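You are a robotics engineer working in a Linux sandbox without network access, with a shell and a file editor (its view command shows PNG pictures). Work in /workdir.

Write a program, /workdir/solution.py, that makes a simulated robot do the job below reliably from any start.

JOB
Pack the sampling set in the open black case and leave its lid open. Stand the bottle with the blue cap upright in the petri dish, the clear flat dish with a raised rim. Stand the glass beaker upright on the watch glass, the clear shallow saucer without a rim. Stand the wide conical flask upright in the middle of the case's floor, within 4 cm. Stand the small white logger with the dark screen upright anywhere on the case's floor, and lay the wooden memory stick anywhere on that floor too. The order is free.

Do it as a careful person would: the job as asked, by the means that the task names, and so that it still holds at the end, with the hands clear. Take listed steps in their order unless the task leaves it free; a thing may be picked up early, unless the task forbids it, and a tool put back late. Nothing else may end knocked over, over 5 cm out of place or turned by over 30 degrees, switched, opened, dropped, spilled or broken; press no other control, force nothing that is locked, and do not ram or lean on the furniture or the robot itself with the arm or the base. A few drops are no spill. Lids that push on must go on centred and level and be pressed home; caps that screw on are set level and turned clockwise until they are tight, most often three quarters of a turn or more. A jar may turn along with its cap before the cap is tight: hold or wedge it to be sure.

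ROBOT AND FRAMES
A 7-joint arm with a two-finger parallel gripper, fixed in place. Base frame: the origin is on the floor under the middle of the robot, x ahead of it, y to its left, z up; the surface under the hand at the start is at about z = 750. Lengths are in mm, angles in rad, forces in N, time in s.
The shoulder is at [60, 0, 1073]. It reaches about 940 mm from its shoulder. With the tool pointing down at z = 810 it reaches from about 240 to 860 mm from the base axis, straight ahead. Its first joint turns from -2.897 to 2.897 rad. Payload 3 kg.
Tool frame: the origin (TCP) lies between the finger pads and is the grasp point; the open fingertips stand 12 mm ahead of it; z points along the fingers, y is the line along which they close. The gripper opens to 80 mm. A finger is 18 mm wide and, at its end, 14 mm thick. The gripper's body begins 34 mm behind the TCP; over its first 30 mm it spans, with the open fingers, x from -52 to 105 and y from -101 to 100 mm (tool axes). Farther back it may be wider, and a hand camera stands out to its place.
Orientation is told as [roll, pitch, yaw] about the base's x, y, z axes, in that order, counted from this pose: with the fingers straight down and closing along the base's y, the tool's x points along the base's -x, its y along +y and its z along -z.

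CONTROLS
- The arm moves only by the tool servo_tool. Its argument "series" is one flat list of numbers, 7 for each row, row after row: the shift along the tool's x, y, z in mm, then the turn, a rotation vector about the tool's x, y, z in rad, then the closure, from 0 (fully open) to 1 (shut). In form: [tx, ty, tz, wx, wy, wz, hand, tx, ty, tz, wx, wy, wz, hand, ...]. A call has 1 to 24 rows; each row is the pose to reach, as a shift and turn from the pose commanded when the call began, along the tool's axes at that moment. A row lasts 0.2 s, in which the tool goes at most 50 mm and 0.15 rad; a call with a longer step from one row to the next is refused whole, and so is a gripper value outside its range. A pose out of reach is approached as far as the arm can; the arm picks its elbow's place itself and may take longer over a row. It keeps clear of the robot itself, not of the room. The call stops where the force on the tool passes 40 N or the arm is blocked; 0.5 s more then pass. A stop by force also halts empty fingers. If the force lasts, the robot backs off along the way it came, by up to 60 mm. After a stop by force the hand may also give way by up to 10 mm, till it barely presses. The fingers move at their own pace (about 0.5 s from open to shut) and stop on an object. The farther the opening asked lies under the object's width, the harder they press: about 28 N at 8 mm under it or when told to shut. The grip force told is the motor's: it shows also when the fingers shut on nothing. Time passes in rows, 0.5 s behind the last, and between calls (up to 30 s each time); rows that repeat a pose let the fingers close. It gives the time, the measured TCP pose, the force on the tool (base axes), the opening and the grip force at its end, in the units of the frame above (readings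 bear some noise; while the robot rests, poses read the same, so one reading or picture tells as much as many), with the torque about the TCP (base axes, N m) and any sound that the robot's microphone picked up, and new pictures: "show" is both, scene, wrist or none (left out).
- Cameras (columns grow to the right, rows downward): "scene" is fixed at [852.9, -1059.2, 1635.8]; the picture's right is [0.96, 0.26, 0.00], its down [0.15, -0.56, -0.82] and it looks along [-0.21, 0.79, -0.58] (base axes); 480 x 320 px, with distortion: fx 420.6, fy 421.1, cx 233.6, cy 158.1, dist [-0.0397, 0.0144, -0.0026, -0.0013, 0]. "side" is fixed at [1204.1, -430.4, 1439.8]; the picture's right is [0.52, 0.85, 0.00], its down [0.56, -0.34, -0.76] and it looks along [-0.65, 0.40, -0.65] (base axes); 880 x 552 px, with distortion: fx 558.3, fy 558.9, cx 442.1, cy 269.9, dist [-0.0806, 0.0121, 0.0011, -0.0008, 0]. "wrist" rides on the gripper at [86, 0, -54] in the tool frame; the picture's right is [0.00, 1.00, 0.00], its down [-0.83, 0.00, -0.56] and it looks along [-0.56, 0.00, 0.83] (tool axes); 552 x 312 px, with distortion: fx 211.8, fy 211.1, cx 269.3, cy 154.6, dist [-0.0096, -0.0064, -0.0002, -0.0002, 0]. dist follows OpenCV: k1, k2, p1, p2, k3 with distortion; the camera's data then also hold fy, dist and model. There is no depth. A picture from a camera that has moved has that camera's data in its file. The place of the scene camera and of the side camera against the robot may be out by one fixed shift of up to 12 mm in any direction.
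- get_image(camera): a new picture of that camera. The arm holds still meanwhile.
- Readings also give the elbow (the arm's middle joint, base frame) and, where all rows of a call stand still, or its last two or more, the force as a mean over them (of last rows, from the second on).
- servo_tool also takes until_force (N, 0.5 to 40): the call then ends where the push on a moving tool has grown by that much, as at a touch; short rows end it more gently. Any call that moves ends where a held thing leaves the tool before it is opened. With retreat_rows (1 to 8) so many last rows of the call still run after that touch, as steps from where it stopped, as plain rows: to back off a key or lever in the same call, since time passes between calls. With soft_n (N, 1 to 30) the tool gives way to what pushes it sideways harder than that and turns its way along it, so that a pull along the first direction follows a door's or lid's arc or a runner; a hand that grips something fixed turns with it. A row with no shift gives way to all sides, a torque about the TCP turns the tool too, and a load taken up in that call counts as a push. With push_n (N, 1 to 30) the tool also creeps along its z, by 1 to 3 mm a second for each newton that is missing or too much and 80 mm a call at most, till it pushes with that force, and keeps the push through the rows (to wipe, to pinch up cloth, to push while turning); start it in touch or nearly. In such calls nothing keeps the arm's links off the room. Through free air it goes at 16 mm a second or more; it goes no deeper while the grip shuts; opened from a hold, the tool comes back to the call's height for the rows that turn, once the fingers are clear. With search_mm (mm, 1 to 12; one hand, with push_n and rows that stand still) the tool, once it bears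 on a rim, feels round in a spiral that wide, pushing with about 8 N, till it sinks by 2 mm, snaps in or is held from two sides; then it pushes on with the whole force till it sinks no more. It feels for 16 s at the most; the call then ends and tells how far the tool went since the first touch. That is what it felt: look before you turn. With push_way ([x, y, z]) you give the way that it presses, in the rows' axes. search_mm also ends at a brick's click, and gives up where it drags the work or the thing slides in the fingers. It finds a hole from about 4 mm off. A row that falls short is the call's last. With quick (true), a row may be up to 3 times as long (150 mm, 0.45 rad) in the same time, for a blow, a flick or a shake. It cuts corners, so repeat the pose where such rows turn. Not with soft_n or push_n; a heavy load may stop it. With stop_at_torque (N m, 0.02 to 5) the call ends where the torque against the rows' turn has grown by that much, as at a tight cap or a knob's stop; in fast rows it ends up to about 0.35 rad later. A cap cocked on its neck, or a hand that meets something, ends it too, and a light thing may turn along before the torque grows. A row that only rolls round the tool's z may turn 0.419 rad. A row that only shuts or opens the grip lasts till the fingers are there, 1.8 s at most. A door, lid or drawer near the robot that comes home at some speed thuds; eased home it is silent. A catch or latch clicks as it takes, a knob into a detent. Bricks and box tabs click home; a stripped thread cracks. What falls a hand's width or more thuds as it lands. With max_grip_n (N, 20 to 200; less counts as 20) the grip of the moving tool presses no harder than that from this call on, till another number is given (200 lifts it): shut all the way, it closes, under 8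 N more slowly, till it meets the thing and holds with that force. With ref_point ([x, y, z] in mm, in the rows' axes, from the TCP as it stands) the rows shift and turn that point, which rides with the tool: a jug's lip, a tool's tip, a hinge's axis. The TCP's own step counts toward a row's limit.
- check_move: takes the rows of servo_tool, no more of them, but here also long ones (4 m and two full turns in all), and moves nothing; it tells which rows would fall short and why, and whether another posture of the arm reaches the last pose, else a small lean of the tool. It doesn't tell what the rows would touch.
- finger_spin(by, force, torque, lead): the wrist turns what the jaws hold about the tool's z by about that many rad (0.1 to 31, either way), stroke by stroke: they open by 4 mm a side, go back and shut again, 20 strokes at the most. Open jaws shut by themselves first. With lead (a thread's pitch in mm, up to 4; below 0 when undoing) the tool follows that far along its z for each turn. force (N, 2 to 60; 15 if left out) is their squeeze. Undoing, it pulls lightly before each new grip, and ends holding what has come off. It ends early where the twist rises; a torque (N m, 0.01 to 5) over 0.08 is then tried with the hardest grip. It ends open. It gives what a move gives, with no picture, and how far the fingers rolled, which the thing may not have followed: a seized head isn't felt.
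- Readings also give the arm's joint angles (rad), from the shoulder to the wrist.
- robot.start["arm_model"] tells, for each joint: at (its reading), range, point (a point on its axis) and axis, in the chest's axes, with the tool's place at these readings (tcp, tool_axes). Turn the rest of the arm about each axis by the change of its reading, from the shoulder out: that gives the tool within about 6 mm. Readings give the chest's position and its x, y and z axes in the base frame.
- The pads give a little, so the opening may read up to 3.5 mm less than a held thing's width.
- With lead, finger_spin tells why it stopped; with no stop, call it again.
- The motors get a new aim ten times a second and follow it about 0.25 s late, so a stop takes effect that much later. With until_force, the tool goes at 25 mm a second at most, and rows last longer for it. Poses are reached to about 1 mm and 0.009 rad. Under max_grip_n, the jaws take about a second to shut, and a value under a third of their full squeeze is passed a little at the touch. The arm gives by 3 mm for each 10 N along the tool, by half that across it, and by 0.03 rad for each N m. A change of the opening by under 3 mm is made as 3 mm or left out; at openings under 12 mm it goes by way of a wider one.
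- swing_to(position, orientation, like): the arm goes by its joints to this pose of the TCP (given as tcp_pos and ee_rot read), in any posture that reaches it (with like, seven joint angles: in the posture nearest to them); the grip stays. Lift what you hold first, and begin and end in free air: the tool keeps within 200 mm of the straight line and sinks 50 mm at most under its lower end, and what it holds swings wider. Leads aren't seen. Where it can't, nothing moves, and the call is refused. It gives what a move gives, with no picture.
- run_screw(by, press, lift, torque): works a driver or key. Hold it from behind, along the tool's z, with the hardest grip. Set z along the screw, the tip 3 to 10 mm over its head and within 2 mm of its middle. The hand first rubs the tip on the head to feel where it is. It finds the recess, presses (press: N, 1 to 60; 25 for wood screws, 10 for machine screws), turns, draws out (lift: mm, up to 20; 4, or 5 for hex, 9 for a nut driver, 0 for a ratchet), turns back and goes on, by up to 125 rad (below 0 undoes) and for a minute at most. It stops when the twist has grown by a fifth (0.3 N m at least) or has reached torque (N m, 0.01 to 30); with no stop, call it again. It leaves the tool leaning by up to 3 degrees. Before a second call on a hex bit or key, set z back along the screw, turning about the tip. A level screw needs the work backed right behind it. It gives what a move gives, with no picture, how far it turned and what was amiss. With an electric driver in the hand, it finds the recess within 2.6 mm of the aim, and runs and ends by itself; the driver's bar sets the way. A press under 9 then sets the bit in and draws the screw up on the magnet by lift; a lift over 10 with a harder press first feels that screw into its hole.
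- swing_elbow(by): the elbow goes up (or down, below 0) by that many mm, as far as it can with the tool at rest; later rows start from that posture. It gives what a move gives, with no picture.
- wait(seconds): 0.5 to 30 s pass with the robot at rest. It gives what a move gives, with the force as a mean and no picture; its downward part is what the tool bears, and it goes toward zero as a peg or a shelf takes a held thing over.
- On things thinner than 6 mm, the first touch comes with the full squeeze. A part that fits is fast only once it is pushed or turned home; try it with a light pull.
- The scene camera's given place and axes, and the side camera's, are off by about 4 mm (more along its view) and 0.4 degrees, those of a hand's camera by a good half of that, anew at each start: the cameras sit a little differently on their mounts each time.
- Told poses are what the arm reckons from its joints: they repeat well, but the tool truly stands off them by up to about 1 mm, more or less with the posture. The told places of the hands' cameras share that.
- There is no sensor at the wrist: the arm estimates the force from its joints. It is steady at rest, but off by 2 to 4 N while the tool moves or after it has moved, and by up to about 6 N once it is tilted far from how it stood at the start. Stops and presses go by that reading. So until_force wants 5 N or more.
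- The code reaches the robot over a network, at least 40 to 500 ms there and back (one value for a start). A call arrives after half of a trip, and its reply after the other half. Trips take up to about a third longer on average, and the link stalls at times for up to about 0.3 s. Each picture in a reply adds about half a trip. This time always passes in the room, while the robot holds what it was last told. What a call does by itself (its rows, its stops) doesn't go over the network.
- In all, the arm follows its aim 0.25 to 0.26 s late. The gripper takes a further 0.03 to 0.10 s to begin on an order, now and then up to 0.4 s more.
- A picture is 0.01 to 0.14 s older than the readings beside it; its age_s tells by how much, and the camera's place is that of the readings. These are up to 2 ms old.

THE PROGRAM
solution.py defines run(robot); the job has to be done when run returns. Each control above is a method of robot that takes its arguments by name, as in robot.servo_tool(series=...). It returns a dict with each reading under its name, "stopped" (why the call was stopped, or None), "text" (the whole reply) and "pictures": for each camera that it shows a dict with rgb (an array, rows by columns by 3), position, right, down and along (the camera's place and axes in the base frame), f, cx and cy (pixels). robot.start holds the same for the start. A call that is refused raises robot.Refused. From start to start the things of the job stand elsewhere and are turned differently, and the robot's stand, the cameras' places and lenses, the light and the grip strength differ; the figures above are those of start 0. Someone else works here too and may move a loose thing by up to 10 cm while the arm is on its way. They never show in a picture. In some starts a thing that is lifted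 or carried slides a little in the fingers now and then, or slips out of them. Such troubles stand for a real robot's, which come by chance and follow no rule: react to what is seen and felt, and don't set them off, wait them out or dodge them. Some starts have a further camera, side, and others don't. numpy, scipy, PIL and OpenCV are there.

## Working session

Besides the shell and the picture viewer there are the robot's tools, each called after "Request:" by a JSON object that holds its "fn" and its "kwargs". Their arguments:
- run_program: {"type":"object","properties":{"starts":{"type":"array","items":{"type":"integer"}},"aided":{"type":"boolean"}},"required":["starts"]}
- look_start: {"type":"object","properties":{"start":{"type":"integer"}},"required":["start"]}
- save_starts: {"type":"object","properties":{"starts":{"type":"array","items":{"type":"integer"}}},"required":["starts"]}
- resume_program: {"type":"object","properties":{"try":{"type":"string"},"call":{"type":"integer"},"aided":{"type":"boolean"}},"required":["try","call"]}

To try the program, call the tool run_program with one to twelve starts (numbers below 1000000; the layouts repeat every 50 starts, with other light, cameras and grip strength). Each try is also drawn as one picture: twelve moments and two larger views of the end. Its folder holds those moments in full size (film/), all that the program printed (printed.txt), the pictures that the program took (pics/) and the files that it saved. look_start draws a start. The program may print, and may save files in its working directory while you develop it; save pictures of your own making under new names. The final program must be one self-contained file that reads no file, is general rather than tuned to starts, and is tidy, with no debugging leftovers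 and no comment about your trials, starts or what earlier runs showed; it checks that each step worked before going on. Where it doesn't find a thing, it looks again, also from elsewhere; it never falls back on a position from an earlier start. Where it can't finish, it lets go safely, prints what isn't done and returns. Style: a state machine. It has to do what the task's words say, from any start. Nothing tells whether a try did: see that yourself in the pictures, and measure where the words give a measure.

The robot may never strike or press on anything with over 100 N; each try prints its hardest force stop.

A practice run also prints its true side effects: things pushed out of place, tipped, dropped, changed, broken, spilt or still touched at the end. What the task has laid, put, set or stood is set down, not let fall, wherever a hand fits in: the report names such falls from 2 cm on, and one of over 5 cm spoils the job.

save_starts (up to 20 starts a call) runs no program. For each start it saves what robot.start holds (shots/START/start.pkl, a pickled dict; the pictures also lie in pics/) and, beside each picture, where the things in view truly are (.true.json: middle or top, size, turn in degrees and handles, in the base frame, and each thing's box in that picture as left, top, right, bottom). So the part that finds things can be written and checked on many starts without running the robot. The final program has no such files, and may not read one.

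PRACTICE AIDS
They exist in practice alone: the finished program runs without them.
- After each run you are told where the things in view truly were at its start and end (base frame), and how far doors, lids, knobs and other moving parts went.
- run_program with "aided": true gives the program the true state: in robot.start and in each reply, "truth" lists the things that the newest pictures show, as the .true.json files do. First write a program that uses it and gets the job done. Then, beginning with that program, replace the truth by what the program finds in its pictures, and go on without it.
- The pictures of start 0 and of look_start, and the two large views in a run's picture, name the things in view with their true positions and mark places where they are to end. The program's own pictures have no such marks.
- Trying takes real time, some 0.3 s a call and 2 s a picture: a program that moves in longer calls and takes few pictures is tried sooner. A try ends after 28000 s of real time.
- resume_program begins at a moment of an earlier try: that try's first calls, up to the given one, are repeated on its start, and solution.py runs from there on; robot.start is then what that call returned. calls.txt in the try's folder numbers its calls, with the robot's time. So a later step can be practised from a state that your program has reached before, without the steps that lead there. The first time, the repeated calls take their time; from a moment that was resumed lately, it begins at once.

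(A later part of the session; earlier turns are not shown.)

```bash
cd /workdir && cat src/g_world.py src/g_zroom.py
```

```text
# ---------------------------------------------------------------- what is known of the room, and how to pack it

APPROACH, LIFT, MOST_NUDGE = 65.0, 25.0, 8.0
SPARE_AREAS = [Block((-35, -810, -1), (295, -270, 1)), Block((35, 35, COMPUTER_TOP - 1), (300, 170, COMPUTER_TOP + 1))]


class World:
    """The frames of the furniture and of toppled things, the spots (x, y, z, yaw) of the others, and what they are at."""

    def __init__(self):
        self.workstation = self.case = None
        self.spots, self.toppled = {}, {}
        self.packed, self.returning, self.fallen = set(), set(), set()
        self.failed_grips, self.box = [], []
        self.unseen = [Block((-2000, -2000, BENCH_Z), (2000, 2000, SAFE_LEVEL))]

    def furniture(self):
        return ([BENCH] + placed(WORKSTATION, self.workstation)
                + placed(CASE_WALLS + [CASE_FLOOR, LID, LID_CATCH], self.case))

    def solids(self, without=()):
        found = self.furniture()
        for kind, frame in {**{kind: spot_frame(spot) for kind, spot in self.spots.items()}, **self.toppled}.items():
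            if kind not in without:
                found += self.box if kind is BOX else placed(kind.solids, frame)
        return found + self.unseen

    def blinds(self):
        """The solids that may hide things from a camera."""
        return placed([COMPUTER, MONITOR], self.workstation) + placed(CASE_WALLS + [LID], self.case) + self.box

    def ground(self, chart, dishes=True):
        """The level on which a thing would stand in each cell."""
        level = np.full(chart.shape, BENCH_Z)
        tops = [(KEYBOARD.placed(self.workstation), 24), (COMPUTER.placed(self.workstation), COMPUTER_TOP),
                (CASE_BODY.placed(self.case), FLOOR_Z), *[(part, 106) for part in placed(MONITOR_FOOT, self.workstation)]]
        tops += [(dish.solids[0].placed(spot_frame(self.spots[dish])), FLOOR_Z + SEAT[dish])
                 for dish in SEAT if dishes and dish in self.spots]
        for solid, top in tops:
            level[solid.distance(chart.points(solid.frame[2, 3])) < 3] = BENCH_Z + top
        return level

    def below(self, point):
        """The spot on the ground under the point."""
        chart = Chart(point, 0, 1)
        return np.append(chart.points(self.ground(chart)), 0)

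    def stances(self, kind, grips):
        """The stances that take the thing, as it stands or lies, by grips in its own frame."""
        return stance_of(self.toppled[kind] @ stance_pose(grips)) if kind in self.toppled else stance_at(self.spots[kind], grips)

    def vacant(self, kind, chart):
        """The cells in which no other known thing leaves too little room for this one."""
        vacant = np.ones(chart.shape, bool)
        for other, spot in self.spots.items():
            if other is not kind and ((other in SEAT) == (kind in SEAT) or other is FLASK):
                vacant &= np.linalg.norm(chart.xy - spot[:2], axis=-1) > other.radius + kind.radius - 6
        return vacant

    def spare(self, points):
        """Which of the points lie on a clear part of the bench or of the computer."""
        return np.any([area.distance(points) <= 0 for area in placed(SPARE_AREAS, self.workstation)], 0)

    def in_case(self, points):
        return apply(inverse(self.case), points)

    def unpacked(self):
        return [kind for kind in PACKING_ORDER if kind not in self.packed]

    def has_berth(self, kind):
        return kind not in DISH_FOR or DISH_FOR[kind] in self.spots

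    def in_place(self, kind):
        """Whether the thing is known to stand where the job wants it, and not just to have fallen there."""
        if kind not in self.spots or kind in self.fallen or not self.has_berth(kind):
            return False
        spot = self.spots[kind]
        if kind in DISH_FOR:
            return np.linalg.norm(spot[:2] - self.spots[DISH_FOR[kind]][:2]) < 10
        x, y, z = self.in_case(spot[None, :3])[0]
        return abs(z - FLOOR_Z) < 2 and (np.hypot(x, y) < 38 if kind is FLASK else abs(x) < 130 and abs(y) < 110)

    def berths(self, kind):
        """Places on which the thing may be stood, and the cost of each."""
        if kind in self.returning & self.fallen:
            chart = Chart(apply(self.workstation, [(130, -400, 0)])[0], 540, 60)
            points = chart.points(self.ground(chart)).reshape(-1, 3)
            points = points[self.spare(points) | (points[:, 2] == FLOOR_LEVEL)]
            gap = clearance(points[:, None], 0, above(self.solids(without=[kind]), FLOOR_LEVEL), 130.0)
            inward = apply(inverse(self.workstation), points)[:, 0].clip(None, 90)
            return points, np.abs(np.hypot(points[:, 0], points[:, 1]) - 600) / 400 + (130 - gap) / 80 + (90 - inward) / 80
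        if kind in self.returning:
            return self.spots[kind][None, :3], np.zeros(1)
        if kind in DISH_FOR:
            local = np.vstack([ring(off, SEAT[DISH_FOR[kind]], 2 * off + 1) for off in (0, 2, 3, 4, 6)])
            return self.spots[DISH_FOR[kind]][:3] + local, (local[:, :2] ** 2).sum(1) / 6
        if kind is FLASK:
            local = np.vstack([ring(off, FLOOR_Z, off // 2 + 1) for off in (0, 8, 16, 23, 29, 34)])
            return apply(self.case, local), (local[:, :2] ** 2).sum(1) / 800
        local = grid(np.arange(-112, 113, 16), np.arange(-96, 97, 16), [FLOOR_Z])
        return apply(self.case, local), np.zeros(len(local))

    def kept_free(self, kind):
        """The room that the things still to come will need."""
        solids = []
        for other in (BOTTLE, BEAKER, FLASK):
            if other is not kind and other not in self.packed and self.has_berth(other):
                points, cost = self.berths(other)
                if other is FLASK:
                    around = above(self.solids(without=[FLASK, kind]), FLOOR_LEVEL)
                    cost = cost + crowding(clearance(points[:, None] + FLASK.cover[:, :3], FLASK.cover[:, 3], around), -50)
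                solids.append(Cone(0, other.height, 44, 40, pose(at=points[np.argmin(cost)])))
        return solids


def pick_ways(world, kind, grip):
    """Paths from the air into the grip and up again with the thing, and their costs."""
    stances = world.stances(kind, grip.stances)
    paths = np.concatenate([backed_off(stances[:, None], np.linspace(APPROACH, 0, 5)[:, None]),
                            straight(stances, shifted(stances, LIFT * UP), count=2)], 1)
    space = Space(world.solids(without=[kind]), grip.opening)
    beside = Space(above(space.solids, world.spots[kind][2]), grip.opening)
    cost = crowding(beside.hand_gap(paths).min(1), 1) + np.where(space.hand_gap(stances) < 0, np.inf, 0)
    cost += grip.cost + sum((other is grip) + (other.width == grip.width) for other in world.failed_grips)
    cost += 3 * (Space([PAPER_TAG.placed(world.workstation)], grip.opening).hand_gap(stances) < 1)
    if kind is BEAKER:
        cost += np.where(np.abs(np.sin(grip.stances[:, 3])) > 0.75, np.inf, 0)
    if kind in world.toppled:
        cost += np.where(np.abs(world.toppled[kind] @ stance_pose(grip.stances))[:, 2, 1] > 0.3, np.inf, 0)
    return paths, cost


def place_ways(world, kind, held, opening):
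    """Paths that lower a thing held by that stance onto a berth and back off, their costs and the thing's spots."""
    points, cost = world.berths(kind)
    pairs = grid(np.arange(len(points)), ALL_YAWS - held[3] + yaw_of(world.case))
    index = pairs[:, 0].astype(int)
    spots, cost = np.column_stack([points[index], pairs[:, 1]]), cost[index]
    dish = None if kind in world.returning & world.fallen else DISH_FOR.get(kind)
    space = Space(world.solids(without=[kind, dish]), opening)
    beside = above(space.solids, FLOOR_LEVEL)
    others = beside if dish else beside + world.kept_free(kind)
    gap = clearance(apply(spot_frame(spots), kind.cover[:, :3]), kind.cover[:, 3], others)
    cost = cost + (2.5 * crowding(gap + MOST_NUDGE, 0) if dish else crowding(gap, 1))
    stances = stance_at(spots, held)
    keep = best_of(cost, 900)
    cost[keep] += crowding(Space(beside, opening).hand_gap(stances[keep]), 2)
    keep = keep[best_of(cost[keep], 900 if kind in world.returning else 300)]
    keep = keep[best_of(cost[keep] + space.posture_cost(stances[keep]), 40)]
    spots, stances, cost = spots[keep], stances[keep], cost[keep]
    aside = np.zeros((len(spots), 3))
    if dish:
        aside = np.vstack([aside - 14 * world.case[:3, 1], 18 * unit((world.case[:3, 3] - spots[:, :3]) * (1, 1, 0)), aside])
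        spots, stances, cost = np.tile(spots, (3, 1)), np.tile(stances, (3, 1)), np.concatenate([cost, cost + 1, cost + 2])
    down = straight(shifted(stances, 90 * UP + aside * 4 / 3), shifted(stances, 54 * UP + aside * 2 / 3),
                    shifted(stances, 18 * UP), stances, count=2)
    paths = np.concatenate([down, straight(stances, backed_off(stances, APPROACH), count=4)], 1)
    gap = Space(beside, opening, kind, held).hand_gap(down)
    blocked = (gap.min(1) < np.minimum(2, gap[:, -1] - 3)) | (space.hand_gap(paths).min(1) < 0)
    cost += np.where(blocked, np.inf, 0.4 * np.maximum(-gap, 0).sum(1))
    keep = best_of(cost, 40)
    return paths[keep], cost[keep], spots[keep]


GRIP_STEP, SET_STEP = 4, 5

# A grip, its stance in the thing's frame, the swings that lead to it, and the stances of a short shift if it is one.
Move = namedtuple("Move", "grip held swings shift")


def plan_hoist(world, kind, move, joints):
    """The stance up to which a held thing can rise straight, as far as the level at which it travels."""
    stance, space = stance_of(tool_pose(joints)), Space(world.solids(without=[kind]), move.grip.width, kind, move.held)
    rises = np.linspace(0, max(SAFE_LEVEL - stance[2] + move.held[2], 0), 11)
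    paths = shifted(stance, np.minimum.outer(rises, rises)[..., None] * UP)
    gaps, costs = space.hand_gap(paths).min(1), space.follow(joints, paths)[1]
    free = (gaps >= min(gaps[0] - 1, 12)) & (costs <= costs[0] + 0.4) & np.isfinite(costs)
    return paths[np.flatnonzero(free).max(initial=0), -1]


def plan_placing(world, kind, held, grip, joints):
    """The swings that carry a held thing over its berth, the path from there and the thing's spot; or None."""
    paths, costs, spots = place_ways(world, kind, held, grip.opening)
    space = Space(world.solids(without=[kind]), grip.width, kind, held)
    if tool_pose(joints)[2, :3] @ space.upright < 0.9:
        space.upright = None
    index, postures, costs = space.entries(paths, costs, SET_STEP)
    route = space.route(joints, postures, costs)
    return route and (route[0], paths[index[route[1]]], spots[index[route[1]]])


def plan_picking(world, kind, joints, opening):
    """The move that fetches the thing by the best grip by which it can then be packed; or None."""
    space, options, ranked = Space(world.solids(without=[kind]), opening), [], []
    for grip in TOPPLED[kind].grips if kind in world.toppled else kind.grips:
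        paths, cost = pick_ways(world, kind, grip)
        keep = best_of(cost, 24)
        total = cost[keep] + space.posture_cost(paths[keep, GRIP_STEP])
        if np.isfinite(total).any():
            keep = keep[best_of(total, 14)]
            options.append((total.min(), grip, grip.stances[keep], paths[keep], cost[keep]))
    for least, grip, stances, paths, cost in sorted(options, key=lambda o: o[0]):
        if len(ranked) >= 4 and least + 1.2 > min(r[0] for r in ranked):
            break
        ways, placing, _ = place_ways(world, kind, stances[0], grip.opening)
        placing = space.entries(ways[:8], placing[:8], SET_STEP)[2]
        index, postures, cost = space.entries(paths, cost, GRIP_STEP)
        if len(placing) and len(cost):
            ranked.append((cost.min() + placing.min(), grip, stances[index], paths[index], postures, cost))
    for _, grip, stances, paths, postures, cost in sorted(ranked, key=lambda r: r[0])[:6]:
        route = Space(world.solids(), max(opening, grip.opening)).route(joints, postures, cost)
        if route:
            swings, k = route
            if plan_placing(world, kind, stances[k], grip, space.follow(postures[k], paths[k, None])[0][0]):
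                return Move(grip, stances[k], swings, None)
    return None


def plan_look(world, joints, mount, target, eye):
    """The swings that aim the hand's camera at the target from near the eye; or None."""
    space = Space(world.solids(), FULL_OPENING)
    offsets = np.random.default_rng(0).normal(0, 40, (25, 3)) * np.append(0, np.linspace(0.3, 1.6, 24))[:, None]
    eyes, costs = eye + offsets, np.linalg.norm(offsets, axis=1) / 67
    for solid in world.blinds():
        costs = costs + np.where(solid.hides(target, eyes), np.inf, 0)
    keep = best_of(costs, 25)
    along = target - eyes[keep]
    bearing, dip = np.arctan2(along[:, 1], along[:, 0]), np.arctan2(np.hypot(along[:, 0], along[:, 1]), along[:, 2])
    rolls = ALL_YAWS[::2]
    cameras = pose((turn(2, bearing) @ turn(1, dip))[:, None] @ turn(2, rolls), eyes[keep, None]).reshape(-1, 4, 4)
    tools = cameras @ inverse(mount)
    costs = np.repeat(costs[keep], len(rolls)) + crowding(space.tool_gap(tools), 22) + 0.5 * (1 + tools[:, 2, 2])
    keep = best_of(costs, 300)
    postures, reached = natural_joints(tools[keep])
    costs = np.where(reached & (space.gap(postures) > 15), costs[keep] + space.arm_cost(postures), np.inf)
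    keep = best_of(costs + 0.3 * np.abs((postures - joints) / LONGEST_SWING).max(1), 30)
    route = space.route(joints, postures[keep], costs[keep])
    return route and route[0]


# ---------------------------------------------------------------- making room

MOST_SHIFT, MOST_TURN = 47.0, np.radians(26)


def plan_shift(world, kind, tracks, costs, joints, opening, pitch=0.0):
    """The move that takes a thing a short way along one of the tracks of spots, and levels its pitch; or None."""
    options, beside = [], above(world.solids(without=[kind, *SEAT]), world.spots[kind][2])
    for grip in kind.grips:
        picks, cost = pick_ways(world, kind, grip)
        i, j = grid(best_of(cost, 10), np.arange(len(tracks))).astype(int).T
        stances = stance_at(tracks[j], grip.stances[i, None])
        stances[..., 4] -= pitch * np.cos(grip.stances[i, 3:4])
        paths = np.concatenate([picks[i], straight(picks[i, -1], *np.swapaxes(stances, 0, 1), count=3),
                                straight(stances[:, -1], backed_off(stances[:, -1], APPROACH), count=2)], 1)
        gap = Space(beside, grip.width, kind, grip.stances[0]).hand_gap(paths[:, GRIP_STEP:-2])
        space = Space(world.solids(without=[kind]), grip.opening)
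        blocked = (gap.min(1) < np.minimum(3, gap[:, 0] - 3)) | (space.hand_gap(paths).min(1) < 1)
        cost = np.where(blocked, np.inf, cost[i] + costs[j])
        keep = best_of(cost, 30)
        index, postures, cost = space.entries(paths[keep], cost[keep], GRIP_STEP)
        if len(cost):
            options.append((cost.min(), grip, grip.stances[i[keep[index]]], stances[keep[index]], postures, cost))
    for _, grip, helds, stances, postures, cost in sorted(options, key=lambda o: o[0])[:4]:
        route = Space(world.solids(), max(opening, grip.opening)).route(joints, postures, cost)
        if route:
            return Move(grip, helds[route[1]], route[0], stances[route[1]])
    return None


def plan_freeing(world, kind, joints, opening):
    """The move that stands a hemmed-in thing a little aside, from where it can be packed; or None."""
    spots = shifted(world.spots[kind], np.vstack([ring(way, 0, 16) for way in (50, 80, 110, 140)]))
    others = above(world.solids(without=[kind]) + [PAPER_TAG.placed(world.workstation)], spots[0, 2])
    gap = clearance(apply(spot_frame(spots), kind.cover[:, :3]), kind.cover[:, 3], others, 90.0)
    for spot in spots[best_of(np.where(world.spare(spots[:, :3]) & (gap > 25), 60 / gap.clip(1), np.inf), 10)]:
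        tracks = np.array([[shifted(spot, LIFT * UP), spot]])
        move, after = plan_shift(world, kind, tracks, np.zeros(1), joints, opening), copy(world)
        after.spots = {**world.spots, kind: spot}
        if move and plan_picking(after, kind, joints, opening):
            return move
    return None


class Footprint:
    """The black box seen from above: its spot, its pitch, and its blocks as they stand level about that spot."""

    def __init__(self, blocks):
        middle = blocks[0].frame @ pose(at=(0, 0, -12))
        if middle[2, 1] > 0.5:
            middle = middle @ pose(turn(2, np.pi))
        self.on_side, self.pitch = abs(middle[2, 2]) < 0.5, -np.arcsin(middle[2, 0])
        self.half = np.array([76, 27 if self.on_side else 43.5])
        self.spot = shifted(spot_of(middle), -(43.5 if self.on_side else 26) * UP)
        lid = pose(turn(0, -QUARTER * self.on_side)) @ pose(at=(0, 0, 12))
        self.blocks = [BOX_LID.placed(lid), BOX_BODY.placed(lid @ BODY_IN_LID)]

    def gaps(self, points, spots):
        """For the box at each of the spots, the level distances from it to the points."""
        local = apply(inverse(spot_frame(spots)), points) * (1, 1, 0)
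        return np.min([block.distance(local) for block in self.blocks], 0)

    def wall_gaps(self, case, spots):
        """For the box at each of the spots, how far each corner stays from the case's two nearest walls."""
        corners = apply(inverse(case) @ spot_frame(spots), grid(*[(-h, h) for h in self.half], [0]))
        return ((139, 119) - np.abs(corners[..., :2])).reshape(-1, 8)


def flask_berths(world):
    """The flask's berths that keep clear of the dishes."""
    points = world.berths(FLASK)[0]
    return points[np.all([np.linalg.norm(points - world.spots[dish][:3], axis=1) > FLASK.radius + dish.radius + 3
                          for dish in SEAT], 0)]


def crowded_berth(world):
    """The berth on which the box leaves the least room, and by how much that is too little."""
    box, berths = Footprint(world.box), flask_berths(world)
    berths = [berths[np.argmax(box.gaps(berths, box.spot))], *(world.spots[dish][:3] for dish in SEAT)]
    lack = (FLASK.radius + 3.5, 33, 33) - box.gaps(berths, box.spot)
    return berths[np.argmax(lack)], lack.max()


def box_in_the_way(world):
    return all(kind in world.spots for kind in (BOX, *SEAT)) and crowded_berth(world)[1] > 0


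def nearest(spots, to):
    """Of the spots, the one most like each of the others, above all in its turn."""
    return spots[np.linalg.norm((to[:, None] - spots) * (1, 1, 1, 300), axis=-1).argmin(1)]


def plan_box_shift(world, home, joints, opening):
    """The move that takes a box on its side off a dish, which it may nudge, yet keeps it near its home; or None."""
    box, (x, y, _) = Footprint(world.box), world.in_case([home[:3]])[0]
    yaws = box.spot[3] + wrapped(yaw_of(world.case) + np.radians(np.arange(0, 360, 2.5)) - box.spot[3])
    steps = np.arange(-75, 76, 1.5)
    spots = grid(x + steps, y + steps, [FLOOR_Z], yaws[np.abs(wrapped(yaws - home[3])) < MOST_TURN])
    spots[:, :3] = apply(world.case, spots[:, :3])
    spots, middles = spots[box.wall_gaps(world.case, spots).min(1) > 1.5], [block.frame[:3, 3] for block in box.blocks]
    way = np.linalg.norm(apply(spot_frame(spots), middles) - apply(spot_frame(home), middles), axis=-1).max(1)
    dishes, radii = np.array([world.spots[dish][:3] for dish in SEAT]), np.array([dish.radius for dish in SEAT])
    x, y, z = world.in_case(dishes).T
    cornered = np.column_stack([np.sign(x) * np.minimum(np.abs(x) + 8, 138 - radii), np.minimum(y + 8, 75), z])
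    spare = np.minimum((box.gaps(apply(world.case, cornered), spots) - radii).min(1) + 4,
                       box.gaps(flask_berths(world), spots).max(1) - FLASK.radius - 1)
    cost = way / 10 + 4 * np.abs(wrapped(spots[:, 3] - home[3])) - 2.4 * np.sqrt(spare.clip(0, 11))
    keep = best_of(np.where((way < MOST_SHIFT) & (spare > 0), cost, np.inf), 4)
    clear = (box.gaps(dishes, spots) - radii).min(1)
    roomy = spots[(clear > 4) & (box.wall_gaps(world.case, spots).min(1) > 7)]
    if not len(keep) or not len(roomy):
        return None
    run_ups = nearest(spots[clear > 1], spots[keep])
    landings = nearest(roomy, run_ups)
    tracks = np.stack([shifted(landings, LIFT * UP), *shifted(np.array([landings, run_ups, spots[keep]]), 4 * UP), spots[keep]], 1)
    return plan_shift(world, BOX, tracks, cost[keep], joints, opening, box.pitch)


def plan_box_push(world, home, joints):
    """The swings and the stances by which shut fingers push a flat box off a berth; or None."""
    box, (berth, lack) = Footprint(world.box), crowded_berth(world)
    frame = spot_frame(box.spot)
    local = apply(inverse(frame), [berth])[0, :2]
    face = np.argmax(np.abs(local) - box.half)
    out, touch = np.sign(local[face]) * frame[:3, face], local.clip(25 - box.half, box.half - 25)
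    touch[face] = np.sign(local[face]) * box.half[face]
    depths = np.arange(min(lack + 12.5, 26, 38 - np.linalg.norm(box.spot[:3] - home[:3])))
    gaps = box.wall_gaps(world.case, shifted(box.spot, -depths[:, None] * out))
    on_rim = (gaps[:1] < 0) & (abs(box.pitch) > 0.08)
    depth = depths[((gaps > -9) | on_rim).all(1)].max(initial=0)
    x, y, top = apply(frame, [(*touch, 52 - touch[0] * np.sin(box.pitch))])[0]
    stances = grid([x], [y], top - np.array([8, 18]), box.spot[3] + ALL_YAWS, tilts(0, 8, 16, 24, 32))
    ladder = shifted(stances[:, None], np.arange(6, 30, 2)[:, None] * out)
    stances = ladder[np.arange(len(ladder)), np.argmax(Space(world.box, 0).hand_gap(ladder) > 0, 1)]
    before = shifted(stances, 8 * out)
    paths = np.stack([backed_off(before, APPROACH), backed_off(before, APPROACH / 2), before, shifted(stances, -depth * out)], 1)
    space = Space(world.solids(without=[BOX]), 0)
    gap = np.minimum(space.hand_gap(paths).min(1), Space(world.box, 0).hand_gap(paths[:, :3]).min(1))
    cost = crowding(gap, 3) + 2 * np.abs(stances[:, 4]) + space.posture_cost(before)
    paths, cost = paths[best_of(cost, 20)], cost[best_of(cost, 20)]
    index, postures, cost = space.entries(paths, cost, 2)
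    route = Space(world.solids(), 0).route(joints, postures, cost)
    return route and (route[0], paths[index[route[1]]])
```

```bash
cd /workdir && cat ed.py && cat x/dev.py && cat sm.sh && cat x/topple.py
```

```text
def sub(f,a,b):
    f='/workdir/'+f;s=open(f).read();assert s.count(a)==1,(f,s.count(a),a[:80]);open(f,'w').write(s.replace(a,b))
import pickle,time,traceback
NAMES={'water bottle':BOTTLE,'lab beaker':BEAKER,'conical flask':FLASK,'room logger':LOGGER,'wooden memory stick':STICK,'petri dish':PETRI,'watch glass':WATCH_GLASS,'white memory stick':WHITE_STICK}
TN={v:k for k,v in NAMES.items()}
class Rec:
    def __init__(self,robot):
        self.r=robot;self.start=robot.start;self.Refused=robot.Refused;self.log=[('start',{},robot.start,'')];self.T={};self.tag='';self.f=open('log.txt','w');self.cur=None;self.notes=[];self.up(robot.start)
    def up(self,r):
        for t in r.get('truth',[]):
            n=t['name']+(' body' if t['name']=='tool case' and 'top' not in t else '');o=self.T.get(n);c=lambda t:np.array(t.get('centre',t.get('top')))
            if o and 'lot tag' not in n and 'cap' not in n and 'vial' not in n and 'key' not in n and (np.abs(c(o)-c(t)).max()>3 or abs(o.get('tilt',0)-t.get('tilt',0))>3) and not(n==self.cur and self.tag.split()[0] in('grasp','carry','set_down','check','try_hold','hoist','aim','shift','take_toppled')):
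                self.say('  MOVED',n,c(o),c(t),t.get('tilt'));(self.tag[-3:]=='box' and 'box' in n) or self.notes.append(f'moved {n} {np.linalg.norm(c(o)-c(t)):.0f} t{t.get("tilt")} @{self.tag}')
            self.T[n]=t
    def say(self,*a): print(*a,file=self.f,flush=True)
    def __getattr__(self,n):
        def call(**k):
            try: r=getattr(self.r,n)(**k)
            except self.Refused as e: self.say('REFUSED',n,e,self.log[-1][2].get('joint angles'),np.round(k.get('like',0),3).tolist());self.notes.append('refused');raise
            self.log.append((n,k,r,self.tag))
            if 'time' in r:
                st=r['stopped'] or ''
                if st and 'as much as was asked' not in st: self.notes.append(f'stop@{self.tag}:{st[:60]}')
                self.say('   ',len(self.log)-1,n[:5],round(r['time']),r['tcp_pos'],r['force'],r['opening'],r['finger_force'],st[:100],[l[:90] for l in r['text'].split('\n') if l.split(':')[0] not in ('time','tcp_pos','ee_rot','force','wrist_torque','opening','finger_force','joint angles','elbow','chest position','chest axes','mean force',"joints allow a turn about the tool's z of") and not l.startswith('stopped') and l] or '')
            else:
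                t=[t for t in r.get('truth',[]) if t['name']==self.cur]
                self.say('   ',len(self.log)-1,'pic',*([t[0]['centre'],t[0]['foot_top_z'],t[0]['yaw'],t[0]['tilt']] if t else []))
            self.up(r)
            return r
        return call
def err(R,kind,frame):
    t=R.T.get(TN.get(kind))
    if not t: return '?'
    e=frame[:2,3]-t['centre'][:2];y=np.degrees(yaw_of(frame))-t['yaw']
    return f'e{e} z{frame[2,3]-t["foot_top_z"][0]:.0f}'+(f' y{(y+180)%360-180:.0f}' if kind in(LOGGER,STICK,WHITE_STICK) else '')
def spy(R):
    kind_of={k.looks:k for k in NAMES.values()}
    search,confirm,box,pick,fw,fc=Looks.search,Scout.confirm,find_box,plan_picking,find_workstation,find_case
    def s(self,views,*a,**k):
        t0=time.time();f,g=search(self,views,*a,**k);kd=kind_of.get(self);R.say('  search',kd and kd.name,len(views),f'{g:.2f}',err(R,kd,f),f'{time.time()-t0:.1f}s');return f,g
    def c(self,kind,view,*a):
        known=spot_frame(self.world.spots[kind]);f,g=kind.looks.refit(known,[view],self.world.blinds());ok=confirm(self,kind,view,*a)
        R.say('  confirm',kind.name,ok,f'{g:.2f} shift {np.linalg.norm((f-known)[:3,3]):.1f}','single',err(R,kind,f),'now',err(R,kind,spot_frame(self.world.spots[kind])),f'spout {(np.degrees(self.world.spots[kind][3])-R.T.get(TN[kind],{}).get("yaw",0))%360-180:.0f}' if kind is BEAKER else '');return ok
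    fs=Scout.find_spout
    def sp(self):
        r=fs(self);e=(np.degrees(self.world.spots[BEAKER][3])-R.T[TN[BEAKER]]['yaw'])%360-180;R.say('  spout',r,round(e))
        if r and abs(e)>20: R.notes.append(f'spout{e:.0f}')
        return r
    Scout.find_spout=sp
    sh,sl,fe=Scout.shows,slide_in_hand,Scout.finds_elsewhere
    def shows(self,kind,view,least,leeway):
        ok=sh(self,kind,view,least,leeway)
        if least<0.2:
            known=spot_frame(self.world.spots[kind]);f,g=kind.looks.refit(known,[view],self.world.blinds());R.say('  shows',kind.name,ok,f'{g:.2f} shift {np.linalg.norm((f-known)[:3,3]):.1f}')
        return ok
    def slide(kind,frame,tool,view):
        r=sl(kind,frame,tool,view);t=R.T[TN[kind]];true=np.array([*t['centre'][:2],t['foot_top_z'][0]])-frame[:3,3];R.say('  slide',r,'true',true,t['tilt'])
        if r.any() or np.linalg.norm(true)>5: R.notes.append(f'slide@{R.tag} {r} true{true}')
        return r
    def elsewhere(self,dish,*a):
        r=fe(self,dish,*a)
        if r: R.notes.append(f'elsewhere {dish.name} @{R.tag} {err(R,dish,spot_frame(self.world.spots[dish]))}')
        return r
    Scout.shows,Scout.finds_elsewhere=shows,elsewhere;globals().update(slide_in_hand=slide)
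    st,ku,sw,skt=search_toppled,key_upwards,Scout.shows_toppled,Scout.seek_toppled
    def terr(kind,f):
        t=R.T[TN[kind]];return f"e{apply(f,[t['size'][2]/2*UP])[0]-t['centre']} t{np.degrees(np.arccos(f[2,2])):.0f}/{t['tilt']}"
    def st2(kind,*a):
        t0=time.time();f,g=st(kind,*a);R.say('  toppled',kind.name,f'{g:.2f}',terr(kind,f),f'{time.time()-t0:.0f}s');return f,g
    def skt2(self,kind,*a):
        r=skt(self,kind,*a);f=self.world.toppled.get(kind)
        if r: R.say('  seek_toppled',kind.name,'stands' if f is None else terr(kind,f))
        return r
    def ku2(f,V,S):
        r=ku(f,V,S);ff=r@pose(turn(1,np.pi),76*UP);ok=np.linalg.norm(apply(r,[77*UP])[0]-R.T['logger key']['centre'])<30
        R.say('  key',ok,*[np.array([1e8*key_mark(x,v,S) for v in V]) for x in (r,ff)]);ok or R.notes.append('KEY WRONG');return r
    def sw2(self,kind,view):
        R.say('  shows_toppled',kind.name,fit(self.world.toppled[kind],[view],TOPPLED[kind].looks.matcher(self.world.blinds()),QUIVER,(5,3))[1]);return sw(self,kind,view)
    Scout.shows_toppled,Scout.seek_toppled=sw2,skt2;globals().update(search_toppled=st2,key_upwards=ku2)
    def b(*a):
        r=box(*a);R.say('  box',f'{r[1]:.2f}',r[0] and r[0][0].frame[:3,3],[(t['centre'],t['yaw'],t['tilt']) for n,t in R.T.items() if 'box' in n]);return r
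    def p(w,k,*a):
        t0=time.time();r=pick(w,k,*a);R.say('  plan',k.name,r and f'w{r[0].width} tilt{np.degrees(r[1][4]):.0f} n{len(r[2])}',f'{time.time()-t0:.0f}s')
        if not r and 'noplan '+k.name[:6] not in R.notes: R.notes.append('noplan '+k.name[:6])
        return r
    def w(*a): r=fw(*a);R.say('  ws',r[0][:2,3],f'{np.degrees(yaw_of(r[0])):.1f} {r[1]:.2f}');return r
    def cs(*a): r=fc(*a);R.say('  case',r[0][:2,3],f'{np.degrees(yaw_of(r[0])):.1f} {r[1]:.2f}',R.T.get('tool case'));return r
    Looks.search,Scout.confirm=s,c;globals().update(find_box=b,plan_picking=p,find_workstation=w,find_case=cs)
def verdict(R):
    T=R.T;out=[]
    try:
        t=T['tool case'];c=t.get('centre',t.get('top'));C=flat_pose(c[0],c[1],750,np.radians(t['yaw']))
        for k in PACKING_ORDER:
            t=T[TN[k]];p=apply(inverse(C),[t['centre']])[0];z=t['foot_top_z'][0]
            d=np.linalg.norm(np.array(t['centre'][:2])-T[TN[DISH_FOR[k]]]['centre'][:2]) if k in DISH_FOR else np.hypot(*p[:2])
            ok=(t['tilt']<5 or k is STICK) and (d<9 if k in DISH_FOR else abs(z-754)<2 and (d<40 if k is FLASK else abs(p[0])<130 and abs(p[1])<110))
            out.append(f'{k.name[:3]}'+(f'{d:.0f}' if k not in(STICK,LOGGER) else '')+('' if ok else f'!BAD(z{z:.0f},t{t["tilt"]})'))
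    except KeyError as e: out.append(f'no truth {e}')
    return ' '.join(out)
def run(robot):
    np.set_printoptions(suppress=True,precision=1,linewidth=250)
    R=Rec(robot);spy(R);t0=time.time();states=[];worlds=[]
    try:
        P=Packer(R);state=P.survey
        while state:
            R.cur=TN.get(P.kind);R.tag=state.__name__+' '+(P.kind.name.split()[-1] if P.kind else '');R.say(R.tag)
            w=P.world;worlds.append(dict(tag=R.tag,n=len(R.log),ws=w.workstation,case=w.case,spots={k.name:v for k,v in w.spots.items()},packed=[k.name for k in w.packed],box=[(b.half,b.frame) for b in w.box],toppled={k.name:v for k,v in w.toppled.items()},joints=P.arm.joints,opening=P.arm.opening,held=P.move and P.move.held,path=P.path))
            if state.__name__ not in('survey','inspect_case','choose','examine','approach','grasp','try_hold','hoist','aim','carry','set_down','check','review','finish'): R.notes.append(R.tag)
            state=state()
    except Exception: R.say(traceback.format_exc());R.notes.append('CRASH '+traceback.format_exc().split('\n')[-2])
    finally:
        pickle.dump(R.log,open('log.pkl','wb'));pickle.dump(worlds,open('worlds.pkl','wb'))
        R.say('SUMMARY',verdict(R),f'{time.time()-t0:.0f}s calls{len(R.log)}','; '.join(R.notes))
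#!/bin/bash
# summary lines of a run group
for d in /workdir/runs/$1_*; do echo "$(basename $d | sed 's/_start/ /') $(grep SUMMARY $d/log.txt | cut -c9-${2:-330})"; done
# practice only: lay things over on purpose, to practise standing them up again
SKIP_SEARCH=True
def topple(P,rng):
    arm=P.arm;foot=P.held_frame()[:3,3];best=None
    space=Space(P.world.solids(without=[P.kind]),80)
    for sign in (1,-1):
        goal=pose(at=foot+12*UP)@pose(from_rotvec(sign*arm.aim[:3,1]*(0.9 if P.kind is not LOGGER else 0.6)))@pose(at=-foot)@arm.aim
        if P.kind is LOGGER and P.move.grip.width==28 and rng.random()<.75: goal=pose(at=foot)@pose(from_rotvec(sign*P.held_frame()[:3,0]*0.6))@pose(at=-foot)@arm.aim
        q,ok=solve_joints(goal[None],arm.joints)
        g=min(space.gap(q)[0],20)+5*rng.random()-(0 if ok[0] else 100)
        if best is None or g>best[0]: best=g,goal
    if best[0]<5: return False
    arm.slide((best[1],10),until_force=14);arm.jaws(80);arm.slide((moved(arm.aim,70*UP),12),until_force=14)
    return True
_init,_hoist,_set,_choose=Packer.__init__,Packer.hoist,Packer.set_down,Packer.choose
def init(self,robot):
    _init(self,robot);self.rng=np.random.default_rng(int(np.sum(robot.start['pictures']['wrist']['rgb'],dtype=np.int64)))
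    self.todo={k:self.rng.random()<(.4 if k is LOGGER else .7) for k in (LOGGER,BEAKER,BOTTLE,FLASK)};self.done=set()
def hoist(self):
    if self.todo.get(self.kind) and self.kind not in self.done and topple(self,self.rng):
        self.done.add(self.kind);return self.recover
    return _hoist(self)
def set_down(self):
    if self.kind in self.todo and self.kind not in self.done and not self.world.returning and self.rng.random()<.4:
        mid=apply(self.world.case,[(self.rng.uniform(-40,40),self.rng.uniform(-50,-20),45)])[0]-self.held_frame()[:3,3]
        self.arm.slide((moved(self.arm.aim,mid*(1,1,0)),15),(moved(self.arm.aim,mid),10),until_force=12)
        self.done.add(self.kind)
        if topple(self,self.rng): return self.recover
        return self.carry
    return _set(self)
def choose(self):
    if SKIP_SEARCH:
        for k in self.done:
            if k not in self.world.spots: self.setbacks[k]=99
        self.second_round=True;self.setbacks[STICK]=99
    return _choose(self)
Packer.__init__,Packer.hoist,Packer.set_down,Packer.choose=init,hoist,set_down,choose
```

```bash
cd /workdir && cat src/a_arm.py src/h_robot.py src/e_things.py
```

```text
from collections import Counter, namedtuple
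from copy import copy

import cv2
import numpy as np
from scipy.ndimage import median_filter
from scipy.sparse.csgraph import dijkstra
from scipy.spatial.transform import Rotation


# ---------------------------------------------------------------- geometry

UP = np.array([0.0, 0.0, 1.0])
TOOL_DOWN = np.diag([-1.0, 1.0, -1.0])


def turn(axis, angle):
    """Rotation matrices about the x (0), y (1) or z (2) axis."""
    angle = np.asarray(angle, float)
    i, j = (axis + 1) % 3, (axis + 2) % 3
    m = np.zeros(angle.shape + (3, 3))
    m[..., axis, axis] = 1
    m[..., i, i] = m[..., j, j] = np.cos(angle)
    m[..., j, i] = np.sin(angle)
    m[..., i, j] = -m[..., j, i]
    return m


def pose(rot=np.eye(3), at=(0, 0, 0)):
    """Homogeneous transforms from rotations and positions, broadcast against each other."""
    rot, at = np.asarray(rot, float), np.asarray(at, float)
    m = np.zeros(np.broadcast_shapes(rot.shape[:-2], at.shape[:-1]) + (4, 4))
    m[..., :3, :3], m[..., :3, 3], m[..., 3, 3] = rot, at, 1
    return m


def flat_pose(x, y, z, yaw=0.0):
    return pose(turn(2, yaw), np.stack(np.broadcast_arrays(x, y, z), -1))


def inverse(m):
    rot = np.swapaxes(m[..., :3, :3], -1, -2)
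    return pose(rot, -(rot @ m[..., :3, 3:])[..., 0])


def apply(m, points):
    """Points (n, 3) carried by transforms (..., 4, 4)."""
    return np.asarray(points, float) @ np.swapaxes(m[..., :3, :3], -1, -2) + m[..., None, :3, 3]


def moved(m, shift):
    """The poses shifted along the base axes."""
    return pose(m[..., :3, :3], m[..., :3, 3] + shift)


def unit(vectors):
    return vectors / (np.linalg.norm(vectors, axis=-1, keepdims=True) + 1e-9)


def yaw_of(m):
    return np.arctan2(m[..., 1, 0], m[..., 0, 0])


def wrapped(angle):
    return (angle + np.pi) % (2 * np.pi) - np.pi


def rotvec(rot):
    return Rotation.from_matrix(rot.reshape(-1, 3, 3)).as_rotvec().reshape(rot.shape[:-1])


def from_rotvec(w):
    w = np.asarray(w, float)
    return Rotation.from_rotvec(w.reshape(-1, 3)).as_matrix().reshape(w.shape + (3,))


def between(a, b, share):
    """The pose at that share of the straight way from a to b."""
    w = rotvec(np.swapaxes(a[..., :3, :3], -1, -2) @ b[..., :3, :3])
    return pose(a[..., :3, :3] @ from_rotvec(w * share),
                a[..., :3, 3] + share * (b[..., :3, 3] - a[..., :3, 3]))


def tool_axes(yaw, tilt=0.0):
    """Fingers down, turned by yaw; a positive tilt swings their tips towards the camera's side."""
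    return turn(2, yaw) @ turn(1, tilt) @ TOOL_DOWN


def grid(*axes):
    """Every combination of the values, one a row."""
    return np.stack(np.meshgrid(*axes, indexing="ij"), -1).reshape(-1, len(axes)).astype(float)


# ---------------------------------------------------------------- the arm

SHOULDER = np.array([60.0, 0.0, 1073.0])
QUARTER = np.pi / 2
FULL_OPENING = 80.0
LINKS = [pose(at=SHOULDER), pose(turn(0, -QUARTER)), pose(turn(0, QUARTER), (0, -316, 0)),
         pose(turn(0, QUARTER), (82.5, 0, 0)), pose(turn(0, -QUARTER), (-82.5, 384, 0)),
         pose(turn(0, QUARTER)), pose(turn(0, QUARTER), (88, 0, 0))]
FLANGE_TO_TCP = pose(turn(2, 0.75 * np.pi), (0, 0, 207))
JOINT_SIGN = np.array([1, 1, 1, -1, 1, -1, 1])
JOINT_ZERO = np.array([0, 0, 0, 0, 0, np.pi, np.pi / 4])
JOINT_LOW = np.array([-2.75, -1.65, -2.75, 0.56, -2.75, -0.48, -3.55])
JOINT_HIGH = np.array([2.75, 1.65, 2.75, 2.96, 2.75, 3.0, 1.98])


def link_frames(q):
    """Frames of the seven links and of the tool, (..., 8, 4, 4), for joint readings (..., 7)."""
    spins = pose(turn(2, np.asarray(q) * JOINT_SIGN + JOINT_ZERO))
    frames, m = [], np.eye(4)
    for k, link in enumerate(LINKS):
        m = m @ link @ spins[..., k, :, :]
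        frames.append(m)
    return np.stack(frames + [m @ FLANGE_TO_TCP], -3)


def tool_pose(q):
    return link_frames(q)[..., 7, :, :]


def solve_joints(goal, q, rounds=25):
    """Least-motion joint angles that bring the tool from q to the goals, and which ones get there."""
    q = np.array(np.broadcast_to(q, goal.shape[:-2] + (7,)))
    size, busy = np.zeros(len(q)), np.arange(len(q))
    for k in range(rounds + 1):
        if not len(busy):
            break
        frames = link_frames(q[busy])
        tool = frames[:, 7]
        error = np.concatenate([(goal[busy, :3, 3] - tool[:, :3, 3]) / 400,
                                rotvec(goal[busy, :3, :3] @ np.swapaxes(tool[:, :3, :3], 1, 2))], 1)
        size[busy] = np.linalg.norm(error, axis=1)
        axes = frames[:, :7, :3, 2] * JOINT_SIGN[:, None]
        lever = (tool[:, None, :3, 3] - frames[:, :7, :3, 3]) / 400
        jac = np.concatenate([np.cross(axes, lever), axes], 2)
        damping = (1e-4 + 0.02 * size[busy])[:, None, None] * np.eye(6)
        step = (jac @ np.linalg.solve(np.swapaxes(jac, 1, 2) @ jac + damping, error[..., None]))[..., 0]
        step /= np.maximum(1, np.abs(step).max(1, keepdims=True) / 0.5)
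        q[busy] = np.clip(q[busy] + step, JOINT_LOW, JOINT_HIGH)
        busy = busy[size[busy] > 5e-4]
    return q, size < 2e-3


def natural_joints(goal, swivel=0.0, bend=1.0):
    """Elbow-up postures for the goals, the elbow swung sideways by about that angle, the wrist bent that way."""
    reach = goal[:, :3, 3] - 207 * goal[:, :3, 2] - SHOULDER
    bearing = np.arctan2(reach[:, 1], reach[:, 0])
    out = np.maximum(np.hypot(reach[:, 0], reach[:, 1]) - 80, 50)
    span = np.clip(np.hypot(out, reach[:, 2]), 250, 712)
    q = np.zeros((len(goal), 7))
    q[:, 3] = 0.467 + np.arccos((span ** 2 - 326.6 ** 2 - 392.8 ** 2) / (2 * 326.6 * 392.8))
    q[:, 1] = np.arctan2(out, reach[:, 2]) - 0.255 - np.arccos(
        (span ** 2 + 326.6 ** 2 - 392.8 ** 2) / (2 * span * 326.6))
    q[:, 0], q[:, 2] = bearing - swivel, swivel
    local = np.einsum("nij,ni->nj", link_frames(q)[:, 3, :3, :3], goal[:, :3, 2])
    q[:, 4] = np.arctan2(-bend * local[:, 2], bend * local[:, 0])
    q[:, 5] = bend * np.arccos(np.clip(local[:, 1], -1, 1))
    rest = np.swapaxes(tool_pose(q)[:, :3, :3], 1, 2) @ goal[:, :3, :3]
    middle = (JOINT_LOW[6] + JOINT_HIGH[6]) / 2
    q[:, 6] = wrapped(yaw_of(rest) - middle) + middle
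    return solve_joints(goal, np.clip(q, JOINT_LOW, JOINT_HIGH))


def balls(points, radius):
    points = np.asarray(points, float).reshape(-1, 3)
    return np.column_stack([points, np.broadcast_to(radius, len(points))])


ARM_BALLS = {
    2: balls([(0, 0, -110), (40, 30, -50), (82, 55, 0)], 66),
    3: balls([(0, 0, 55), (-40, 45, 30), (-82, 95, 0)], 66),
    4: np.vstack([balls([(0, 0, -220), (0, 25, -175), (0, 30, 0), (0, 78, 0)], 57),
                  balls([(0, 70, -135), (0, 85, -95), (0, 92, -55)], 42)]),
    5: balls([(0, 0, 8), (45, 10, 5), (88, 33, 0), (88, -10, 0)], 52),
    6: np.vstack([balls([(0, 0, 70)], 48), balls([(25, 45, 82), (45, 25, 82), (45, 62, 86), (62, 45, 86)], 26)]),
}
PALM_BALLS = np.vstack([
    balls(grid([-3, 3], np.linspace(-84, 84, 11), [-51]), 18),
    balls(grid([-5, 5], np.linspace(-80, 80, 7), [-76]), 25),
    balls(grid([0], np.linspace(-72, 72, 7), [-98]), 32),
    balls(grid([-42], [-8, 8], [-52, -72]), 14),
    balls([(90, 0, -60)], 22), balls([(72, 0, -74), (55, 0, -86)], 13)])


def hand_balls(opening):
    """The hand as balls in the tool frame."""
    finger = np.vstack([balls(grid([-4, 4], [5, 9], [6.5, -2]), 5.8),
                        balls([(0, 10, -12), (0, 14, -21), (0, 16, -30)], (10, 11, 12))])
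    finger[:, 1] += opening / 2
    return np.vstack([finger, finger * (1, -1, 1, 1), PALM_BALLS])


def arm_balls(frames):
    """Centres (..., n, 3) and radii of the balls that cover the links from the elbow on."""
    return (np.concatenate([apply(frames[..., k, :, :], b[:, :3]) for k, b in ARM_BALLS.items()], -2),
            np.concatenate([b[:, 3] for b in ARM_BALLS.values()]))


# ---------------------------------------------------------------- driving the robot

class Arm:
    """The robot's controls, with the last readings and the pose and opening last asked for."""

    def __init__(self, robot):
        self.robot, self.reading = robot, robot.start
        self.aim, self.asked = self.tool, FULL_OPENING
        self.mount = camera_mount(robot.start["pictures"]["wrist"], self.joints, self.tool, self.opening)

    @property
    def joints(self):
        return np.array(self.reading["joint angles"])

    @property
    def opening(self):
        return self.reading["opening"]

    @property
    def tool(self):
        return pose(Rotation.from_euler("xyz", self.reading["ee_rot"]).as_matrix() @ TOOL_DOWN, self.reading["tcp_pos"])

    @property
    def stance(self):
        return stance_of(self.aim)

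    def note(self, reply, aim):
        """Take in a move's reply; true if the tool got where it was sent."""
        self.reading = reply
        arrived = not reply["stopped"] and np.linalg.norm(self.tool[:3, 3] - aim[:3, 3]) < 5
        self.aim = aim if arrived else self.tool
        return arrived

    def swing(self, postures):
        """Go by the joints through the postures; false if that was cut short."""
        for joints in postures:
            goal = tool_pose(joints)
            angles = Rotation.from_matrix(goal[:3, :3] @ TOOL_DOWN).as_euler("xyz")
            try:
                arrived = self.note(self.robot.swing_to(position=goal[:3, 3].tolist(), orientation=angles.tolist(),
                                                        like=joints.tolist()), goal)
            except self.robot.Refused:
                arrived = self.slide(*[(tool, 25) for tool in tool_pose(segment(self.joints, joints, 9)[1:])])
            if not arrived or np.abs(self.joints - joints).max() > 0.5:
                return False
        return True

    def slide(self, *legs, **options):
        """Go straight through legs of (stance or pose, mm a row); false if that was cut short."""
        poses = [self.aim]
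        for goal, pace in legs:
            goal = stance_pose(goal) if goal.ndim == 1 else goal
            way = inverse(poses[-1]) @ goal
            count = int(max(np.linalg.norm(way[:3, 3]) / pace, np.linalg.norm(rotvec(way[:3, :3])) / 0.08) + 0.999)
            first = poses[-1]
            poses += [between(first, goal, (k + 1) / count) for k in range(count)]
        poses = poses[1:] or poses
        for chunk in range(0, len(poses), 24):
            steps = inverse(self.aim) @ np.array(poses[chunk:chunk + 24])
            closure = np.full(len(steps), 1 - self.asked / FULL_OPENING)
            series = np.column_stack([steps[:, :3, 3], rotvec(steps[:, :3, :3]), closure])
            if not self.note(self.robot.servo_tool(series=series.ravel().tolist(), **options), self.aim @ steps[-1]):
                return False
        return True

    def jaws(self, opening):
        if opening != self.asked:
            self.asked = opening
            self.slide()

    def views_in(self, reply):
        return [View(picture, self.joints, self.opening, self.tool @ self.mount if camera == "wrist" else None)
                for camera, picture in reply["pictures"].items()]

    def view(self):
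        return self.views_in(self.robot.get_image(camera="wrist"))[0]


# ---------------------------------------------------------------- the things and how they are held

def stance_pose(stance):
    """Tool poses for stances: rows of x, y, z, yaw and tilt."""
    return pose(tool_axes(stance[..., 3], stance[..., 4]), stance[..., :3])


def stance_of(tool):
    yaw = np.arctan2(-tool[..., 0, 1], tool[..., 1, 1])
    along = (turn(2, -yaw) @ tool[..., :3, 2:3])[..., 0]
    return np.concatenate([tool[..., :3, 3], np.stack([yaw, np.arctan2(-along[..., 0], -along[..., 2])], -1)], -1)


def stance_at(spot, grip):
    """The stances that take things at spots (x, y, z, yaw) by grips, which are stances in their frames."""
    spot, grip = np.asarray(spot, float), np.asarray(grip, float)
    at = spot[..., :3] + (turn(2, spot[..., 3]) @ grip[..., :3, None])[..., 0]
    return np.concatenate([at, np.stack(np.broadcast_arrays(spot[..., 3] + grip[..., 3], grip[..., 4]), -1)], -1)


def spot_frame(spot):
    return flat_pose(*np.moveaxis(np.asarray(spot, float), -1, 0))


def spot_of(frame):
    return np.array([*frame[:3, 3], yaw_of(frame)])


def shifted(stance, shift):
    shift = np.asarray(shift, float)
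    return stance + np.concatenate([shift, np.zeros(shift.shape[:-1] + (stance.shape[-1] - 3,))], -1)


def backed_off(stance, distance):
    return shifted(stance, -distance * stance_pose(stance)[..., :3, 2])


class Grip:
    """One way to hold a thing: the stances that do it, the width held and how much it is disliked."""

    def __init__(self, yaws, tilt, height, width, opening, cost, back=0.0):
        yaws = np.asarray(yaws, float)
        self.stances = np.column_stack([back * np.cos(yaws), back * np.sin(yaws), np.full(len(yaws), height),
                                        yaws, np.full(len(yaws), tilt)])
        self.width, self.opening, self.cost = width, opening, cost


class Kind:
    """A thing's looks, its shape as solids and as balls in the frame of its foot, and its grips."""

    def __init__(self, name, looks, solids, cover=None, grips=()):
        self.name, self.looks, self.solids, self.cover = name, looks, solids, cover
        self.radius, self.height = solids[0].half[:2].min(), solids[-1].frame[2, 3] + solids[-1].half[2]
        self.grips = [g for g in grips if clearance(
            apply(stance_pose(g.stances[:1]), PALM_BALLS[:, :3]), PALM_BALLS[:, 3], solids)[0] > 3]


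def round_cover(*rings):
    """Balls that line a round thing, ring by ring of radius and height."""
    return np.vstack([balls(ring(r - 6, z, 16 if r > 25 else 8), 6) for r, z in rings])


def block_cover(half_x, half_y, height, radius):
    steps = [np.linspace(low + radius, high - radius, int((high - low) / (3 * radius)) + 2)
             for low, high in ((-half_x, half_x), (-half_y, half_y), (0, height))]
    return balls(np.unique(grid(*steps), axis=0), radius + 0.5)


ALL_YAWS = np.radians(np.arange(0, 360, 15))
ALONG, ACROSS = np.array([0, np.pi]), np.array([QUARTER, -QUARTER])


def tilts(*degrees):
    return np.radians(sorted({sign * d for d in degrees for sign in (1, -1)}))


BOTTLE = Kind("bottle", BOTTLE_LOOKS, [Cone(0, 100, 35, 35), Cone(100, 116, 35, 22), Cone(116, 142, 23.5, 23.5)],
              round_cover((35, 6), (35, 24), (35, 42), (35, 60), (35, 78), (35, 96), (23.5, 122), (23.5, 136)),
              [Grip(ALL_YAWS, t, 130, 47, 76, abs(t)) for t in tilts(0, 10, 20, 30, 45, 60)])
BEAKER = Kind("beaker", BEAKER_LOOKS, [Cone(0, 95, 35.5, 35.5)],
              round_cover((35, 6), (35, 24), (35, 42), (35, 60), (35, 76), (39, 89)),
              [Grip(ALL_YAWS, t, 71 + 20 * abs(t), 69, 80, 2 * abs(t)) for t in tilts(0, 8, 15, 22, 30, 38)])
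FLASK = Kind("flask", FLASK_LOOKS, [Cone(0, 14, 42, 42), Cone(14, 105, 42, 17), Cone(105, 145, 18, 18)],
             round_cover((42, 6), (40, 22), (35, 40), (29, 62), (23, 85), (18, 110), (18, 139)),
             [Grip(ALL_YAWS, t, 121 + 6 * abs(t), 35, 70, abs(t)) for t in tilts(0, 15, 30, 45, 60)])
LOGGER = Kind("logger", LOGGER_LOOKS, [Block((-34, -14, 0), (34, 14, 70)), Block((-26, -14, 70), (26, 14, 78))],
              block_cover(34, 14, 76, 6),
              [Grip(ALONG, t, 52 + 5 * abs(t), 28, 60, abs(t), np.clip(22 * t, -17, 17)) for t in tilts(0, 15, 30, 42, 52, 62, 72)]
              + [Grip(ACROSS, t, 55, 68, 80, 0.7 + abs(t)) for t in tilts(0, 15, 30, 42, 52, 62, 72)])
STICK = Kind("wooden memory stick", STICK_LOOKS, [Block((-10.5, -32, 0), (10.5, 32, 10))], block_cover(10.5, 32, 10, 4.5),
             [Grip(yaws, t, 1.5 + 12 * np.cos(t) + 8 * abs(np.sin(t)), width, opening, cost + abs(t), back)
              for yaws, width, opening, cost, back in (
                  (ACROSS, 21, 40, 0, 0), (ACROSS, 21, 29, 0.6, 0), (ACROSS, 21, 29, 1, 20), (ACROSS, 21, 29, 1, -20),
                  (ALONG, 64, 78, 3, 0))
              for t in tilts(0, 12, 24, 36, 48)])
WHITE_STICK = Kind("white memory stick", WHITE_STICK_LOOKS, [Block((-9.5, -22.5, 0), (9.5, 22.5, 8))])
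PETRI = Kind("petri dish", PETRI_LOOKS, [Cone(0, 14, 44, 44)])
WATCH_GLASS = Kind("watch glass", WATCH_GLASS_LOOKS, [Cone(0, 13, 40, 40)])
BOX = Kind("black box", None, [Block((-76, -27, 0), (76, 27, 87))], block_cover(76, 27, 87, 9),
           [Grip(ALONG, t, 70, 50, 80, abs(t)) for t in tilts(0, 15, 30)])

PACKING_ORDER = [STICK, LOGGER, BEAKER, BOTTLE, FLASK]
DISH_FOR = {BOTTLE: PETRI, BEAKER: WATCH_GLASS}
SEAT = {PETRI: 4.0, WATCH_GLASS: 9.0}
```

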